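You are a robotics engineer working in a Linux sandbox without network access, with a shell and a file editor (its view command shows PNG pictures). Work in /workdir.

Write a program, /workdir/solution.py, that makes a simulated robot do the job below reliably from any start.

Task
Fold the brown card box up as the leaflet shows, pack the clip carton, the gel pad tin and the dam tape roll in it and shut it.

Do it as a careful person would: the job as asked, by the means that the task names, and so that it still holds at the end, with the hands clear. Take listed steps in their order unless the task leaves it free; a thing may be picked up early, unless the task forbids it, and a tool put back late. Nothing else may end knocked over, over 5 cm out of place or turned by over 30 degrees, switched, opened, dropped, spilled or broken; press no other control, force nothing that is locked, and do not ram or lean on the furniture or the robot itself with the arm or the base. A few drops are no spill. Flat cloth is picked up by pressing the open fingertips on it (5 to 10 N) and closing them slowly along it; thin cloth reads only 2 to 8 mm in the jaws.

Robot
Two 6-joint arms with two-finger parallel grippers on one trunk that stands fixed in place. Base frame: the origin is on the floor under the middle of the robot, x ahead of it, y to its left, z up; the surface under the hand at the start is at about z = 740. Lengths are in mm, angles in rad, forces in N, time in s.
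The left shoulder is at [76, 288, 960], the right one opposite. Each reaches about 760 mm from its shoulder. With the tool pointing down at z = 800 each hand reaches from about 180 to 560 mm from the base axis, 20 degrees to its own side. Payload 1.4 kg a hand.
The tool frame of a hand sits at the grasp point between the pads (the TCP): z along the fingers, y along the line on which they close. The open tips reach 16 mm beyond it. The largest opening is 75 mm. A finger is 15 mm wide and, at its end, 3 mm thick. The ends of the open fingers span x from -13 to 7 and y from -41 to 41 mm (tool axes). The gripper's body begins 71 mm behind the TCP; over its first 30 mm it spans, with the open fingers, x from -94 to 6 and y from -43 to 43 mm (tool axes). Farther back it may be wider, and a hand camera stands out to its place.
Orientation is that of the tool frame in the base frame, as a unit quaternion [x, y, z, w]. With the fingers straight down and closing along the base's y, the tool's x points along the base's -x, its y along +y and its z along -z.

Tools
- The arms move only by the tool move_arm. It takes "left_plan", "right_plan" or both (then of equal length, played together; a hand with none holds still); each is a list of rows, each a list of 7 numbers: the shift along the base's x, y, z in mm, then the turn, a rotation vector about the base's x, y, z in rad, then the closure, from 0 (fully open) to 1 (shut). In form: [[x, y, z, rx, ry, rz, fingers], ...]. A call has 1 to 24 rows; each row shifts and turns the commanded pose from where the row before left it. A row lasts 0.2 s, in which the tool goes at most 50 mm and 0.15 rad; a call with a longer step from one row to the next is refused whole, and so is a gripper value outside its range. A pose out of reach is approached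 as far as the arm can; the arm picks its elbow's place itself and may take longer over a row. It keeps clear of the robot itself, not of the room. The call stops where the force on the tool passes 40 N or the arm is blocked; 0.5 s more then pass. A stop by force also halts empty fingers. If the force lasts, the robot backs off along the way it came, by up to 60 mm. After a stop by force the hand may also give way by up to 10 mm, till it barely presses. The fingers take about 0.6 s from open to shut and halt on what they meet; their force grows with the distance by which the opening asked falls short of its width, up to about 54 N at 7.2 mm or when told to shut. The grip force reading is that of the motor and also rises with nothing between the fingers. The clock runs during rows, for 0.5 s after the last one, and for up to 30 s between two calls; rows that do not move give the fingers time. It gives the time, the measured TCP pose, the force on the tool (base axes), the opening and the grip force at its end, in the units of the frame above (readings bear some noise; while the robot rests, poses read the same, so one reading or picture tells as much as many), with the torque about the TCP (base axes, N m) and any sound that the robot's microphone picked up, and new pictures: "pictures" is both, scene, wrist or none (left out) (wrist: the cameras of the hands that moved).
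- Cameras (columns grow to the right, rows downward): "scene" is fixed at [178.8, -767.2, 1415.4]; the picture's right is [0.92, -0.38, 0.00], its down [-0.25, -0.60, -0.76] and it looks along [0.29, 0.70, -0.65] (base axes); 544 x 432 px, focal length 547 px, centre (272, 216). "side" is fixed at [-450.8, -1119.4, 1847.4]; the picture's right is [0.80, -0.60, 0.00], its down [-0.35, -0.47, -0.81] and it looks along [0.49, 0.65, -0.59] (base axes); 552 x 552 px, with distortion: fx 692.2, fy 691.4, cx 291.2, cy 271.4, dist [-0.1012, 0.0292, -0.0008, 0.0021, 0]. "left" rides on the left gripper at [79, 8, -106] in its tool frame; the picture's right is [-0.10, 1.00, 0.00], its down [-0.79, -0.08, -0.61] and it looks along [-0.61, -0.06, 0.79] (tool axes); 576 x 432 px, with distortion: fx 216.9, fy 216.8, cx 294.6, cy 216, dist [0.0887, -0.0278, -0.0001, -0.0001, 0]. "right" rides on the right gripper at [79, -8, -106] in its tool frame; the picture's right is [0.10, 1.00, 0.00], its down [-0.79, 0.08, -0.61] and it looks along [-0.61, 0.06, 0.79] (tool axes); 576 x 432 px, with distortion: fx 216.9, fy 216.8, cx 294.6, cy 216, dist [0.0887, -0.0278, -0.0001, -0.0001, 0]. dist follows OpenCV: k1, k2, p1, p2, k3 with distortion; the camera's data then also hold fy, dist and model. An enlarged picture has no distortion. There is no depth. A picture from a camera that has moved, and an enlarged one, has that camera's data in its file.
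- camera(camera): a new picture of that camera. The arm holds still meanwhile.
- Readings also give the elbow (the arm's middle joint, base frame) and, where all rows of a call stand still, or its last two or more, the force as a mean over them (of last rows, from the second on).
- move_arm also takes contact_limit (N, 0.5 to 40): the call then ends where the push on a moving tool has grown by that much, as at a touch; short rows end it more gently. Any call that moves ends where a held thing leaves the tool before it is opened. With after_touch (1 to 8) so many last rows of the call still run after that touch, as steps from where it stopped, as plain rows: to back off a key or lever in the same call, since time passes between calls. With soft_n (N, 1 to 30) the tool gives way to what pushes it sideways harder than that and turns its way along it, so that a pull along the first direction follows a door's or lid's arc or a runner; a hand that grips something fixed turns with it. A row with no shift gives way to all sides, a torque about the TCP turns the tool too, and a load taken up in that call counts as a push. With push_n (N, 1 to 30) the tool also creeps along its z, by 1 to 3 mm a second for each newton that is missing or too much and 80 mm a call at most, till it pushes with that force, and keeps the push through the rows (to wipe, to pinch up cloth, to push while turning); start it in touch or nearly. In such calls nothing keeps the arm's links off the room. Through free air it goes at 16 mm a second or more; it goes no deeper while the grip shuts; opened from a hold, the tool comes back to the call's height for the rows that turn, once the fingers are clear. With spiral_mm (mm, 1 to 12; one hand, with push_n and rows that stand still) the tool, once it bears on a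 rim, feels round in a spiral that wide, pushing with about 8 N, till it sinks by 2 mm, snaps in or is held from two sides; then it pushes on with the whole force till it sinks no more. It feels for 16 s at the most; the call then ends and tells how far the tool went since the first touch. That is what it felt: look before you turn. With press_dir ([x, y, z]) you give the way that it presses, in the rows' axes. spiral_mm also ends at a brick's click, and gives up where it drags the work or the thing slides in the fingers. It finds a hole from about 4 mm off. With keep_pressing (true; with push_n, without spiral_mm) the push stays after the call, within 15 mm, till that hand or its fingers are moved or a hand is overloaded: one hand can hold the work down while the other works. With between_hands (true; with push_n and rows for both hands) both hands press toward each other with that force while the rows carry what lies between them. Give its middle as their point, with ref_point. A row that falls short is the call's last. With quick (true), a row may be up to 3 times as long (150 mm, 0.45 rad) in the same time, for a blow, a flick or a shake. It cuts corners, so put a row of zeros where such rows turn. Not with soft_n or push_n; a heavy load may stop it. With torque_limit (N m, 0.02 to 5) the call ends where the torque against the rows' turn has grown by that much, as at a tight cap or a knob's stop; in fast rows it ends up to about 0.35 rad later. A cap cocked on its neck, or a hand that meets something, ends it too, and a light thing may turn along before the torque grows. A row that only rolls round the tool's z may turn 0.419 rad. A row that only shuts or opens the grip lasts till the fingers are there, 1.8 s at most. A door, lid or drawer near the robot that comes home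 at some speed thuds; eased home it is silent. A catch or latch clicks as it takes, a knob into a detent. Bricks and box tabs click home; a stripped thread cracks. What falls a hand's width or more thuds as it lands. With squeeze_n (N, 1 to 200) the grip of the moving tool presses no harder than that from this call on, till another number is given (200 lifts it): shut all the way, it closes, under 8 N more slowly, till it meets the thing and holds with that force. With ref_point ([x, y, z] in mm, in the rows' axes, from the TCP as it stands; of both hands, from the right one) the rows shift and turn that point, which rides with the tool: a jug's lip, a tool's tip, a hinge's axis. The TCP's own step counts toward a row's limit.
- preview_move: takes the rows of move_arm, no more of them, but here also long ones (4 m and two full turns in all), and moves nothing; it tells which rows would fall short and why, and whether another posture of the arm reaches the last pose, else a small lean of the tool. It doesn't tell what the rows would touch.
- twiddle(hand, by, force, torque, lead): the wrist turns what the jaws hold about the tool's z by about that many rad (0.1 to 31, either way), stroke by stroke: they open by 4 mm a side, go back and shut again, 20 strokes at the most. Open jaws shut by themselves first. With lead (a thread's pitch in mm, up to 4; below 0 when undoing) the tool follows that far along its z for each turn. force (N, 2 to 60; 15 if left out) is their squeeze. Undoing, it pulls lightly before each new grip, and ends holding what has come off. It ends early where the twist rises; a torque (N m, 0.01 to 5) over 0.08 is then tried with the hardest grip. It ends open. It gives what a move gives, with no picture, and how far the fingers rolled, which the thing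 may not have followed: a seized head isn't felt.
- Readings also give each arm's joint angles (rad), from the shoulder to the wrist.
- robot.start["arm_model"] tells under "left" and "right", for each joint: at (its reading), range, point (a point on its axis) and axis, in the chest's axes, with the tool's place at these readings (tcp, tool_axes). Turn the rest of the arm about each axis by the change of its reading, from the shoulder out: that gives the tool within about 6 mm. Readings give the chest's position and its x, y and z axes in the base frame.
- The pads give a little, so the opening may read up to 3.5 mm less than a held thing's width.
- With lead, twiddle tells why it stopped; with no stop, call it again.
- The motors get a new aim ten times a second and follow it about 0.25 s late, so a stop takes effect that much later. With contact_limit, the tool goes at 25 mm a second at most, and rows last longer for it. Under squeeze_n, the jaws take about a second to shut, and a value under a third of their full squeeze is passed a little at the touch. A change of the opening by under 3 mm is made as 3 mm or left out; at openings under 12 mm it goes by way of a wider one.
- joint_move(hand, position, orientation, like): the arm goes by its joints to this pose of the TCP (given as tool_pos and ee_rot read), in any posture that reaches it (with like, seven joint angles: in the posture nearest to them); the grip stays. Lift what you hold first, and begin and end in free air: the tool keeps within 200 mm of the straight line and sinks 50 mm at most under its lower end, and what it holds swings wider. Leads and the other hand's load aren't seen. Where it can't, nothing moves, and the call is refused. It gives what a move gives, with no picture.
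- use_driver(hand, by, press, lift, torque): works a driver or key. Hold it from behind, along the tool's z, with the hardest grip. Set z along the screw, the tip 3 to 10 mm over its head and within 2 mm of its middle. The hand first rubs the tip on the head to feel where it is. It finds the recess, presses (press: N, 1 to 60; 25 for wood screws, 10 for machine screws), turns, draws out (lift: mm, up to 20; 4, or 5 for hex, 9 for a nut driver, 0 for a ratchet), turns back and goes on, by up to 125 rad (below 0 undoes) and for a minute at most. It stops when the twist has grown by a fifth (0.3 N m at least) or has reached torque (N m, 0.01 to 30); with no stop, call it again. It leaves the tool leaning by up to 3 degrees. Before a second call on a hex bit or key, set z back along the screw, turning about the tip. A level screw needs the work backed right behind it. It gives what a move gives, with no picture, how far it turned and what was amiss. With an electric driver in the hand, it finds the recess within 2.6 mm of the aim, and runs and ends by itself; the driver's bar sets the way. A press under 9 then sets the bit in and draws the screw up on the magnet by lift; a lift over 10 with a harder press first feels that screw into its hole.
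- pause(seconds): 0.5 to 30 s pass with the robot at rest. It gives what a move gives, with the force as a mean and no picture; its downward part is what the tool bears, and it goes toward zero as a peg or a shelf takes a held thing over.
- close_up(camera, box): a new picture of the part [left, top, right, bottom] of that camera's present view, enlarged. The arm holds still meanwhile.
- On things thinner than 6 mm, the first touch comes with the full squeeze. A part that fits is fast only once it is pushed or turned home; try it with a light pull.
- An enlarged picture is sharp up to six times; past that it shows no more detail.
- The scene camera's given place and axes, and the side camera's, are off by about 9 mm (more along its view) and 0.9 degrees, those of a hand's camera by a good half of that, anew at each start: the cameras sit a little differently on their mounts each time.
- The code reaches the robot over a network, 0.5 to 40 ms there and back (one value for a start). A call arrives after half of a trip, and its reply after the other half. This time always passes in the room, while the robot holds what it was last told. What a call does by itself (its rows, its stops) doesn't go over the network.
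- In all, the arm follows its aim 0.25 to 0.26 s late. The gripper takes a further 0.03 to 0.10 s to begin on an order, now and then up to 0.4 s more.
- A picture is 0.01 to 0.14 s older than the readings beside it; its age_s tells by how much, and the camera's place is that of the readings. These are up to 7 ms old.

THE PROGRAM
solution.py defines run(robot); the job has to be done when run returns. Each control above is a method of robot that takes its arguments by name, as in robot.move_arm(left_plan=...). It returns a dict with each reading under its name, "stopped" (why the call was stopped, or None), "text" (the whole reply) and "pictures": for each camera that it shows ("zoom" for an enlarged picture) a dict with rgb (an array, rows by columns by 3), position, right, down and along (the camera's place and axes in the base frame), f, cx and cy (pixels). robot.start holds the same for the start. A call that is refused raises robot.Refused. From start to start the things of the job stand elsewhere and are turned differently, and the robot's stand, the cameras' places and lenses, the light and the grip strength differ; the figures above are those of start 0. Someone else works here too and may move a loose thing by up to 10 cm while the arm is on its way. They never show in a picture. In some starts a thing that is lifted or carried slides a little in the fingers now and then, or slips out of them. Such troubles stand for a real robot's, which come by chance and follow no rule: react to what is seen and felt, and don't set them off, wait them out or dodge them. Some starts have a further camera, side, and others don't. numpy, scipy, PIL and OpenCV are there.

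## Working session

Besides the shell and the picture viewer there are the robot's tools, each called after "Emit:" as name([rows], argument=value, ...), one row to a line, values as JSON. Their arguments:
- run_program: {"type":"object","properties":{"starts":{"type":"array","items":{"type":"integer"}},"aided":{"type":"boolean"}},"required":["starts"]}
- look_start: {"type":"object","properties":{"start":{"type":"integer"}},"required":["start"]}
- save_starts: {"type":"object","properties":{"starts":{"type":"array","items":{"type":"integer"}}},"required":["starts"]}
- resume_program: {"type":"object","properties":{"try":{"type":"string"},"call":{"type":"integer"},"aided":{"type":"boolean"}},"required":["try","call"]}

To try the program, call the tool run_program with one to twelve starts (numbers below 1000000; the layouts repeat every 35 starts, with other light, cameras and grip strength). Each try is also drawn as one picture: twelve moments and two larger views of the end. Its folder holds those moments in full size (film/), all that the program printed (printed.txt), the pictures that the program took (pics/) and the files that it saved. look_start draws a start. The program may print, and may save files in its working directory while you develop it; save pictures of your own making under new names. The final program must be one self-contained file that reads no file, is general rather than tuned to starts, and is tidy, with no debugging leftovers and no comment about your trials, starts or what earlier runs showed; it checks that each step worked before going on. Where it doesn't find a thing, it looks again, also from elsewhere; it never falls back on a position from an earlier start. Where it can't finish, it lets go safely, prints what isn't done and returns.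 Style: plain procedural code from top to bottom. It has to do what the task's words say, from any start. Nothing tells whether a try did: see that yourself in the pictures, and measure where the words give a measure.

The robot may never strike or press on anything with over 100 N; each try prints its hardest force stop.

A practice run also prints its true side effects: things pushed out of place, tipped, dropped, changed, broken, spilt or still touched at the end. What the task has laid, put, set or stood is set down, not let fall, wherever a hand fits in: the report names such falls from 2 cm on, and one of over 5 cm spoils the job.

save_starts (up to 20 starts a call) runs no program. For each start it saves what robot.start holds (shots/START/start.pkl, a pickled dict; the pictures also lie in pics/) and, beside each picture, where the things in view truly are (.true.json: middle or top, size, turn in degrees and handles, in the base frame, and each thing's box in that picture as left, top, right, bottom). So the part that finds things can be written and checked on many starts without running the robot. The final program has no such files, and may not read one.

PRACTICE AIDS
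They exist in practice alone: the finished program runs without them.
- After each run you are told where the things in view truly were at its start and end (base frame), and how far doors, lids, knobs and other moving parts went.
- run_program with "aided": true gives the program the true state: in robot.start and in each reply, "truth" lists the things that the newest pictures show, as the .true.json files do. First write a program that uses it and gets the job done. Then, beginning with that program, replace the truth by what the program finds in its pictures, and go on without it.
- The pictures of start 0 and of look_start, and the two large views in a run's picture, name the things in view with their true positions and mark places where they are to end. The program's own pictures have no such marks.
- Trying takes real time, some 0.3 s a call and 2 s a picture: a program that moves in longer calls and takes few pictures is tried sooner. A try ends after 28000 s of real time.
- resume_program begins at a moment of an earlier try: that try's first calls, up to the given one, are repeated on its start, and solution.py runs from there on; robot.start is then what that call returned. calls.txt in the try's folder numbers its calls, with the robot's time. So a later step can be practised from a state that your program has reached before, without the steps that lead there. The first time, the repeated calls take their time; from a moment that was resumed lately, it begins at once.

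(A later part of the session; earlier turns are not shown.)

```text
truly, at the start (base frame, mm): brown card box middle [413.0, 84.0, 741.0], turned -58.0 degrees; clip carton middle [560.0, -207.0, 750.0], turned 47.0 degrees; brown card box inside top [414.0, 85.0, 743.0], turned -58.0 degrees; gel pad tin middle [470.0, -158.0, 749.0], turned 62.0 degrees; dam tape roll middle [305.0, 311.0, 749.0], turned -77.0 degrees; brown card box left side middle [354.0, 179.0, 741.0], turned to -0.0 degrees (shut 90.0, open 0.0); brown card box left back ear middle [434.0, 228.0, 741.0], turned to 0.0 degrees (shut 90.0, open 0.0); brown card box left front ear middle [273.0, 129.0, 741.0], turned to -0.0 degrees (shut 90.0, open 0.0); brown card box back wall middle [492.0, 134.0, 741.0], turned to -0.0 degrees (shut 90.0, open 0.0); brown card box front wall middle [333.0, 35.0, 741.0], turned to -0.0 degrees (shut 90.0, open 0.0); brown card box wall top middle [309.0, 20.0, 741.0], turned to -0.0 degrees (shut 90.0, open 0.0); brown card box left lid wing middle [517.0, 267.0, 741.0], turned to 0.0 degrees (shut 90.0, open 0.0); brown card box inner wall middle [286.0, 6.0, 741.0], turned to 0.0 degrees (shut 90.0, open 0.0); brown card box lid middle [568.0, 180.0, 741.0], turned to -0.0 degrees (shut 90.0, open 0.0); brown card box right side middle [471.0, -10.0, 741.0], turned to -0.0 degrees (shut 90.0, open 0.0); brown card box right back ear middle [550.0, 39.0, 741.0], turned to 0.0 degrees (shut 90.0, open 0.0)
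truly, at the end (base frame, mm): brown card box middle [386.0, -25.0, 741.0], turned -1.0 degrees; clip carton middle [434.0, -27.0, 753.0], turned 88.0 degrees; brown card box inside top [386.0, -24.0, 743.0], turned -1.0 degrees; gel pad tin middle [376.0, 0.0, 752.0], turned 62.0 degrees; dam tape roll middle [337.0, -47.0, 752.0], turned -76.0 degrees; brown card box left front ear middle [328.0, -90.0, 765.0], turned to 89.6 degrees (shut 90.0, open 0.0); brown card box wall top middle [385.0, -91.0, 791.0], turned to 89.5 degrees (shut 90.0, open 0.0); brown card box front wall middle [385.0, -95.0, 766.0], turned to 89.4 degrees (shut 90.0, open 0.0); brown card box inner wall middle [385.0, -87.0, 766.0], turned to 89.6 degrees (shut 90.0, open 0.0); brown card box lid flap middle [385.0, -83.0, 769.0], turned to 86.4 degrees (shut 90.0, open 0.0); brown card box right front ear middle [442.0, -93.0, 766.0], turned to 89.6 degrees (shut 90.0, open 0.0); brown card box left back ear middle [329.0, 42.0, 765.0], turned to 89.5 degrees (shut 90.0, open 0.0); brown card box back wall middle [388.0, 45.0, 766.0], turned to 87.4 degrees (shut 90.0, open 0.0); brown card box left side middle [300.0, -23.0, 766.0], turned to 91.2 degrees (shut 90.0, open 0.0); brown card box left lid wing middle [304.0, -19.0, 771.0], turned to 88.6 degrees (shut 90.0, open 0.0); brown card box lid middle [386.0, -18.0, 790.0], turned to 93.2 degrees (shut 90.0, open 0.0)
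truly, parts that move: brown card box left side turns from 90 (shut) to 0 (open) degrees: -0 at the start, -0 to 138.4 on the way, 91.2 at the end; brown card box left back ear turns from 90 (shut) to 0 (open) degrees: 0 at the start, -8 to 154.6 on the way, 89.5 at the end; brown card box left front ear turns from 90 (shut) to 0 (open) degrees: -0 at the start, -8 to 153.4 on the way, 89.6 at the end; brown card box back wall turns from 90 (shut) to 0 (open) degrees: -0 at the start, -0.9 to 90.5 on the way, 87.4 at the end; brown card box front wall turns from 90 (shut) to 0 (open) degrees: -0 at the start, -1.6 to 91 on the way, 89.4 at the end; brown card box wall top turns from 90 (shut) to 0 (open) degrees: -0 at the start, -0.5 to 97.9 on the way, 89.5 at the end; brown card box left lid wing turns from 90 (shut) to 0 (open) degrees: 0 at the start, 0 to 150.1 on the way, 88.6 at the end; brown card box inner wall turns from 90 (shut) to 0 (open) degrees: 0 at the start, 0 to 111.6 on the way, 89.6 at the end
The box is folded, packed and shut.

start 382: the program ran to its end; ended at 1314 s after 445 calls; force stops 0; side effects: none; picture: runs/120_start382/film.png
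truly, at the start (base frame, mm): brown card box middle [445.0, 45.0, 741.0], turned 105.0 degrees; clip carton middle [453.0, -304.0, 750.0], turned -77.0 degrees; brown card box inside top [443.0, 45.0, 743.0], turned 105.0 degrees; gel pad tin middle [433.0, -171.0, 749.0], turned 62.0 degrees; dam tape roll middle [485.0, 322.0, 749.0], turned 157.0 degrees; brown card box right back ear middle [325.0, 128.0, 741.0], turned to 0.0 degrees (shut 90.0, open 0.0); brown card box left lid wing middle [292.0, -100.0, 741.0], turned to 0.0 degrees (shut 90.0, open 0.0); brown card box right lid wing middle [239.0, 93.0, 741.0], turned to 0.0 degrees (shut 90.0, open 0.0); brown card box back wall middle [354.0, 21.0, 741.0], turned to -0.0 degrees (shut 90.0, open 0.0); brown card box left back ear middle [384.0, -86.0, 741.0], turned to 0.0 degrees (shut 90.0, open 0.0); brown card box right side middle [415.0, 153.0, 741.0], turned to 0.0 degrees (shut 90.0, open 0.0); brown card box lid middle [269.0, -3.0, 741.0], turned to -0.0 degrees (shut 90.0, open 0.0); brown card box lid flap middle [188.0, -25.0, 741.0], turned to -0.0 degrees (shut 90.0, open 0.0); brown card box left side middle [474.0, -62.0, 741.0], turned to -0.0 degrees (shut 90.0, open 0.0); brown card box right front ear middle [507.0, 177.0, 741.0], turned to -0.0 degrees (shut 90.0, open 0.0); brown card box front wall middle [535.0, 70.0, 741.0], turned to -0.0 degrees (shut 90.0, open 0.0)
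truly, at the end (base frame, mm): brown card box middle [376.0, -31.0, 741.0], turned -2.0 degrees; clip carton middle [424.0, -31.0, 753.0], turned 88.0 degrees; brown card box inside top [376.0, -29.0, 743.0], turned -2.0 degrees; gel pad tin middle [367.0, -4.0, 752.0], turned 63.0 degrees; dam tape roll middle [327.0, -50.0, 752.0], turned 126.0 degrees; brown card box wall top middle [374.0, -97.0, 790.0], turned to 90.6 degrees (shut 90.0, open 0.0); brown card box left front ear middle [317.0, -95.0, 765.0], turned to 89.6 degrees (shut 90.0, open 0.0); brown card box front wall middle [374.0, -100.0, 766.0], turned to 89.4 degrees (shut 90.0, open 0.0); brown card box inner wall middle [374.0, -93.0, 766.0], turned to 88.6 degrees (shut 90.0, open 0.0); brown card box lid flap middle [374.0, -89.0, 768.0], turned to 85.9 degrees (shut 90.0, open 0.0); brown card box right front ear middle [431.0, -99.0, 766.0], turned to 89.6 degrees (shut 90.0, open 0.0); brown card box left back ear middle [320.0, 37.0, 765.0], turned to 89.5 degrees (shut 90.0, open 0.0); brown card box back wall middle [379.0, 39.0, 766.0], turned to 87.5 degrees (shut 90.0, open 0.0); brown card box left side middle [290.0, -28.0, 766.0], turned to 91.2 degrees (shut 90.0, open 0.0); brown card box left lid wing middle [294.0, -23.0, 771.0], turned to 88.6 degrees (shut 90.0, open 0.0); brown card box lid middle [377.0, -24.0, 789.0], turned to 93.7 degrees (shut 90.0, open 0.0)
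truly, parts that move: brown card box right back ear turns from 90 (shut) to 0 (open) degrees: 0 at the start, -12.4 to 153.5 on the way, 89.4 at the end; brown card box left lid wing turns from 90 (shut) to 0 (open) degrees: 0 at the start, 0 to 150.1 on the way, 88.6 at the end; brown card box right lid wing turns from 90 (shut) to 0 (open) degrees: 0 at the start, -0.2 to 150.5 on the way, 88.5 at the end; brown card box back wall turns from 90 (shut) to 0 (open) degrees: -0 at the start, -1.6 to 90.5 on the way, 87.5 at the end; brown card box left back ear turns from 90 (shut) to 0 (open) degrees: 0 at the start, -9.3 to 153.6 on the way, 89.5 at the end; brown card box right side turns from 90 (shut) to 0 (open) degrees: 0 at the start, 0 to 140.5 on the way, 89.5 at the end; brown card box lid turns from 90 (shut) to 0 (open) degrees: -0 at the start, -1 to 93.7 on the way, 93.7 at the end; brown card box lid flap turns from 90 (shut) to 0 (open) degrees: -0 at the start, -15.9 to 115.2 on the way, 85.9 at the end
The box is folded, packed and shut.

start 383: the program ran to its end; ended at 1298 s after 451 calls; force stops 0; side effects: none; picture: runs/120_start383/film.png
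truly, at the start (base frame, mm): brown card box middle [327.0, 100.0, 741.0], turned -129.0 degrees; clip carton middle [326.0, -124.0, 750.0], turned 0.0 degrees; brown card box inside top [328.0, 99.0, 743.0], turned -129.0 degrees; gel pad tin middle [460.0, -227.0, 749.0], turned 87.0 degrees; dam tape roll middle [337.0, 357.0, 749.0], turned 99.0 degrees; brown card box left side middle [397.0, 186.0, 741.0], turned to -0.0 degrees (shut 90.0, open 0.0); brown card box left front ear middle [323.0, 246.0, 741.0], turned to -0.0 degrees (shut 90.0, open 0.0); brown card box right back ear middle [330.0, -45.0, 741.0], turned to 0.0 degrees (shut 90.0, open 0.0); brown card box right lid wing middle [408.0, -95.0, 741.0], turned to 0.0 degrees (shut 90.0, open 0.0); brown card box left back ear middle [469.0, 128.0, 741.0], turned to 0.0 degrees (shut 90.0, open 0.0); brown card box front wall middle [254.0, 159.0, 741.0], turned to -0.0 degrees (shut 90.0, open 0.0); brown card box right side middle [257.0, 13.0, 741.0], turned to -0.0 degrees (shut 90.0, open 0.0); brown card box wall top middle [232.0, 176.0, 741.0], turned to -0.0 degrees (shut 90.0, open 0.0); brown card box inner wall middle [211.0, 194.0, 741.0], turned to 0.0 degrees (shut 90.0, open 0.0); brown card box back wall middle [400.0, 41.0, 741.0], turned to -0.0 degrees (shut 90.0, open 0.0); brown card box lid middle [469.0, -15.0, 741.0], turned to -0.0 degrees (shut 90.0, open 0.0)
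truly, at the end (base frame, mm): brown card box middle [377.0, -23.0, 741.0], turned -1.0 degrees; clip carton middle [424.0, -24.0, 753.0], turned 88.0 degrees; brown card box inside top [377.0, -22.0, 743.0], turned -1.0 degrees; gel pad tin middle [369.0, 3.0, 752.0], turned 87.0 degrees; dam tape roll middle [334.0, -39.0, 752.0], turned 98.0 degrees; brown card box wall top middle [376.0, -90.0, 791.0], turned to 89.0 degrees (shut 90.0, open 0.0); brown card box left front ear middle [319.0, -88.0, 766.0], turned to 89.6 degrees (shut 90.0, open 0.0); brown card box front wall middle [376.0, -93.0, 766.0], turned to 89.4 degrees (shut 90.0, open 0.0); brown card box inner wall middle [376.0, -86.0, 766.0], turned to 90.2 degrees (shut 90.0, open 0.0); brown card box lid flap middle [376.0, -81.0, 770.0], turned to 86.7 degrees (shut 90.0, open 0.0); brown card box right front ear middle [434.0, -90.0, 766.0], turned to 89.6 degrees (shut 90.0, open 0.0); brown card box left back ear middle [319.0, 44.0, 766.0], turned to 89.4 degrees (shut 90.0, open 0.0); brown card box back wall middle [379.0, 47.0, 766.0], turned to 87.4 degrees (shut 90.0, open 0.0); brown card box left side middle [291.0, -22.0, 766.0], turned to 89.4 degrees (shut 90.0, open 0.0); brown card box left lid wing middle [295.0, -18.0, 772.0], turned to 88.6 degrees (shut 90.0, open 0.0); brown card box lid middle [378.0, -16.0, 790.0], turned to 92.9 degrees (shut 90.0, open 0.0)
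truly, parts that move: brown card box left side turns from 90 (shut) to 0 (open) degrees: -0 at the start, -0 to 137.6 on the way, 89.4 at the end; brown card box left front ear turns from 90 (shut) to 0 (open) degrees: -0 at the start, -6.3 to 153.7 on the way, 89.6 at the end; brown card box right back ear turns from 90 (shut) to 0 (open) degrees: 0 at the start, -11.3 to 153.8 on the way, 89.4 at the end; brown card box right lid wing turns from 90 (shut) to 0 (open) degrees: 0 at the start, -0.7 to 150.7 on the way, 88.6 at the end; brown card box left back ear turns from 90 (shut) to 0 (open) degrees: 0 at the start, -6.2 to 153.4 on the way, 89.4 at the end; brown card box front wall turns from 90 (shut) to 0 (open) degrees: -0 at the start, -2.4 to 90.9 on the way, 89.4 at the end; brown card box right side turns from 90 (shut) to 0 (open) degrees: -0 at the start, -0 to 140 on the way, 89.4 at the end; brown card box wall top turns from 90 (shut) to 0 (open) degrees: -0 at the start, -0.1 to 98.4 on the way, 89 at the end
The box is folded, packed and shut.

start 384: the program ran to its end; ended at 1256 s after 426 calls; force stops 0; side effects: none; picture: runs/120_start384/film.png
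truly, at the start (base frame, mm): brown card box middle [387.0, -105.0, 741.0], turned -81.0 degrees; clip carton middle [433.0, -359.0, 750.0], turned -121.0 degrees; brown card box inside top [389.0, -104.0, 743.0], turned -81.0 degrees; gel pad tin middle [524.0, -294.0, 749.0], turned -167.0 degrees; dam tape roll middle [362.0, 144.0, 749.0], turned 166.0 degrees; brown card box left front ear middle [275.0, -11.0, 741.0], turned to -0.0 degrees (shut 90.0, open 0.0); brown card box left side middle [369.0, 5.0, 741.0], turned to 0.0 degrees (shut 90.0, open 0.0); brown card box front wall middle [295.0, -120.0, 741.0], turned to -0.0 degrees (shut 90.0, open 0.0); brown card box wall top middle [267.0, -125.0, 741.0], turned to -0.0 degrees (shut 90.0, open 0.0); brown card box inner wall middle [240.0, -129.0, 741.0], turned to -0.0 degrees (shut 90.0, open 0.0); brown card box right front ear middle [312.0, -230.0, 741.0], turned to -0.0 degrees (shut 90.0, open 0.0); brown card box left back ear middle [461.0, 20.0, 741.0], turned to 0.0 degrees (shut 90.0, open 0.0); brown card box right side middle [405.0, -214.0, 741.0], turned to 0.0 degrees (shut 90.0, open 0.0); brown card box back wall middle [480.0, -89.0, 741.0], turned to -0.0 degrees (shut 90.0, open 0.0); brown card box right back ear middle [497.0, -199.0, 741.0], turned to 0.0 degrees (shut 90.0, open 0.0); brown card box left lid wing middle [553.0, 25.0, 741.0], turned to 0.0 degrees (shut 90.0, open 0.0)
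truly, at the end (base frame, mm): brown card box middle [398.0, -30.0, 741.0], turned 0.0 degrees; clip carton middle [444.0, -27.0, 753.0], turned -90.0 degrees; brown card box inside top [398.0, -28.0, 743.0], turned 0.0 degrees; gel pad tin middle [386.0, -3.0, 752.0], turned 163.0 degrees; dam tape roll middle [349.0, -47.0, 752.0], turned 165.0 degrees; brown card box left front ear middle [341.0, -95.0, 766.0], turned to 89.6 degrees (shut 90.0, open 0.0); brown card box wall top middle [398.0, -96.0, 791.0], turned to 89.7 degrees (shut 90.0, open 0.0); brown card box front wall middle [398.0, -99.0, 766.0], turned to 89.4 degrees (shut 90.0, open 0.0); brown card box inner wall middle [398.0, -92.0, 766.0], turned to 89.5 degrees (shut 90.0, open 0.0); brown card box lid flap middle [398.0, -87.0, 769.0], turned to 86.4 degrees (shut 90.0, open 0.0); brown card box left back ear middle [340.0, 37.0, 766.0], turned to 89.5 degrees (shut 90.0, open 0.0); brown card box left side middle [312.0, -29.0, 766.0], turned to 90.6 degrees (shut 90.0, open 0.0); brown card box back wall middle [399.0, 41.0, 766.0], turned to 87.4 degrees (shut 90.0, open 0.0); brown card box left lid wing middle [316.0, -24.0, 771.0], turned to 88.8 degrees (shut 90.0, open 0.0); brown card box lid middle [398.0, -22.0, 790.0], turned to 93.2 degrees (shut 90.0, open 0.0); brown card box right back ear middle [458.0, 36.0, 766.0], turned to 89.4 degrees (shut 90.0, open 0.0)
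truly, parts that move: brown card box left front ear turns from 90 (shut) to 0 (open) degrees: -0 at the start, -9 to 153.4 on the way, 89.6 at the end; brown card box left side turns from 90 (shut) to 0 (open) degrees: 0 at the start, 0 to 138.9 on the way, 90.6 at the end; brown card box front wall turns from 90 (shut) to 0 (open) degrees: -0 at the start, -1.4 to 90.9 on the way, 89.4 at the end; brown card box wall top turns from 90 (shut) to 0 (open) degrees: -0 at the start, -0.2 to 98 on the way, 89.7 at the end; brown card box inner wall turns from 90 (shut) to 0 (open) degrees: -0 at the start, -0 to 107.6 on the way, 89.5 at the end; brown card box right front ear turns from 90 (shut) to 0 (open) degrees: -0 at the start, -9.6 to 153.3 on the way, 89.6 at the end; brown card box left back ear turns from 90 (shut) to 0 (open) degrees: 0 at the start, -9 to 153.8 on the way, 89.5 at the end; brown card box right side turns from 90 (shut) to 0 (open) degrees: 0 at the start, 0 to 139.2 on the way, 89.3 at the end
The box is folded, packed and shut.
```

```bash
cd /workdir && cat > t44.py <<'E'
import sys,glob,cv2,numpy as np,os
run=sys.argv[1]; ims=[]
for d in sorted(glob.glob(f'runs/{run}_start*')):
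    z=[f for f in sorted(glob.glob(d+'/pics/*.png')) if 'zoom' in f]
    for f in z[-2:]:
        im=cv2.imread(f); im=cv2.resize(im,(290,230),interpolation=cv2.INTER_AREA); im=(255*(im/255.)**0.8).astype(np.uint8)
        cv2.putText(im,d[-3:]+' '+os.path.basename(f)[:3],(3,14),0,.5,(0,0,255),1); ims.append(im)
cv2.imwrite('pics/s.png',np.vstack([np.hstack(ims[i:i+6]) for i in range(0,len(ims),6)]))
E
python t44.py 120; cmp solution.py final_v6.py && echo same; grep -n -i "open(\|pickle\|truth\|start [0-9]\|trial\|debug" solution.py; sed -n 1,32p solution.py
```

```text
same
"""Fold the flat card box up, pack the clip carton, the gel pad tin and the dam tape roll in it, and shut it.

The arms are soft and read their own places badly, so the program first calibrates both hands and all cameras on the
outline of the flat blank. It then folds one panel after the other in the leaflet's order, each well past its angle
because card springs back. After every step a model of the box is fitted to new pictures, and a step that did not take
is done again. The job itself stands at the end of the file.

Lengths are in mm, forces in N, joint angles and rotation vectors in rad, and all other angles in degrees.
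A pose is a place p with a matrix R of axes, in the base frame unless said otherwise.
"""
import cv2
import numpy as np
from scipy.ndimage import map_coordinates
from scipy.optimize import least_squares
from scipy.spatial.transform import Rotation

HANDS = ('left', 'right')
SIDE = {'left': 1, 'right': -1}
OTHER = {'left': 'right', 'right': 'left'}
TABLE = 740.0
UP = np.array([0, 0, 1.0])
DOWN = np.diag([-1.0, 1, -1])  # tool axes with the fingers straight down
TIP = np.array([0, 0, 16.0])  # between the fingertips, in the tool's axes
S = {}  # all that the program knows; `begin` lists it


class Trouble(Exception):
    """A step can't be done or didn't work."""


# ---------------------------------------------------------------- geometry
```

View /workdir/pics/s.png

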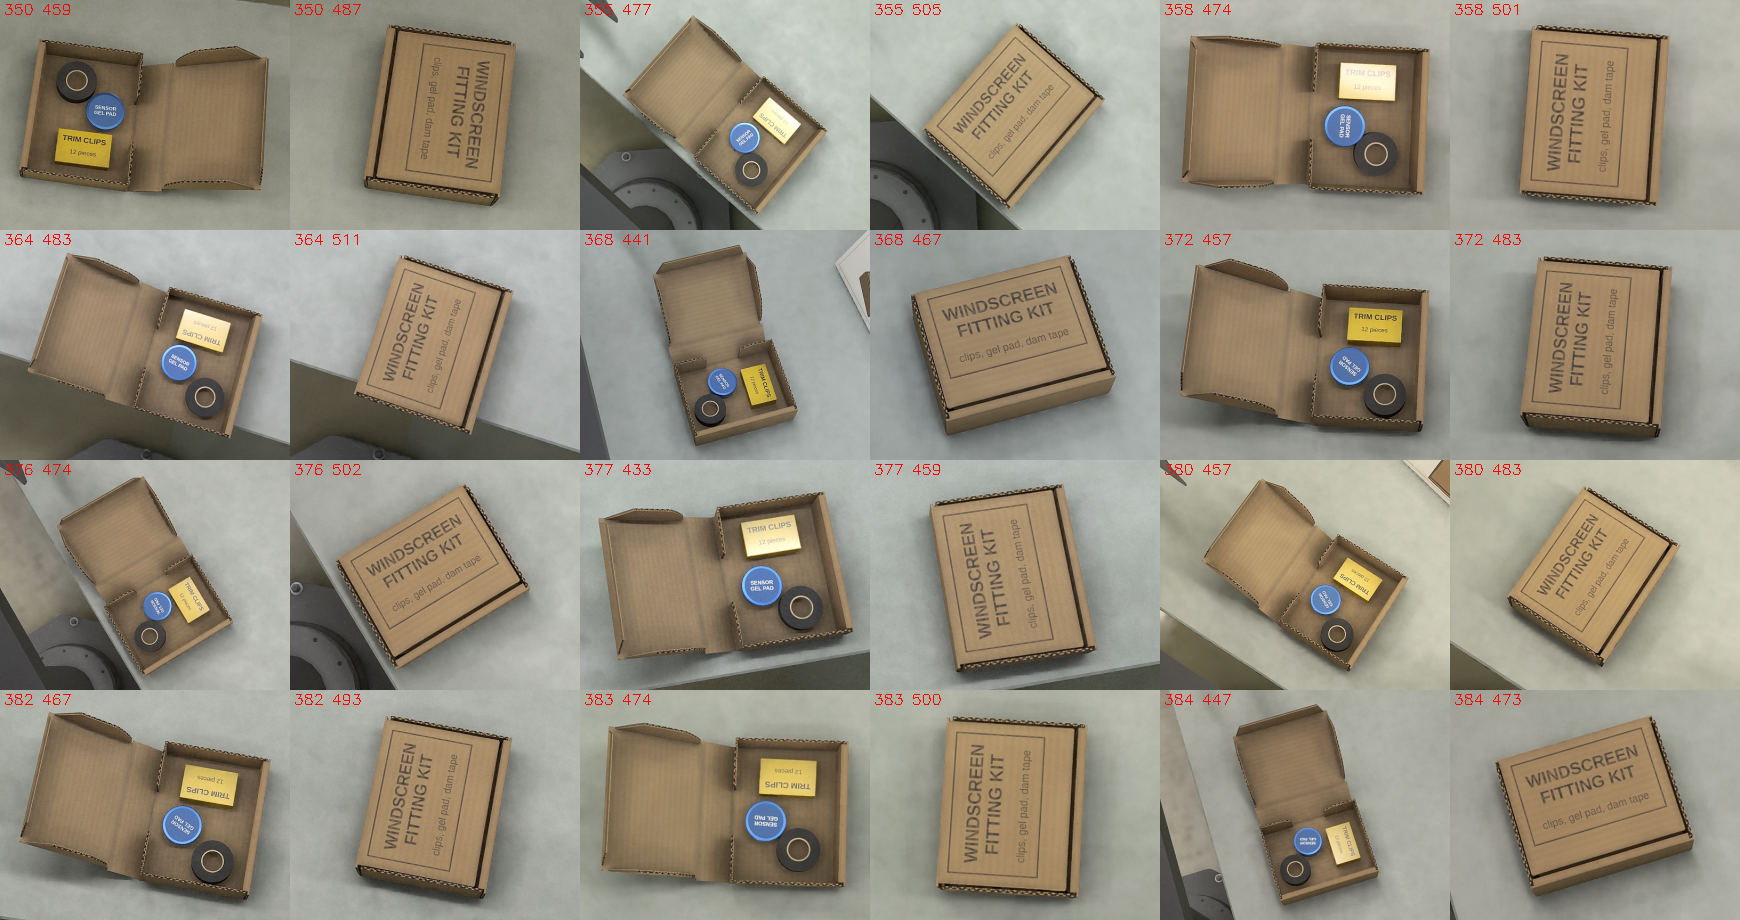

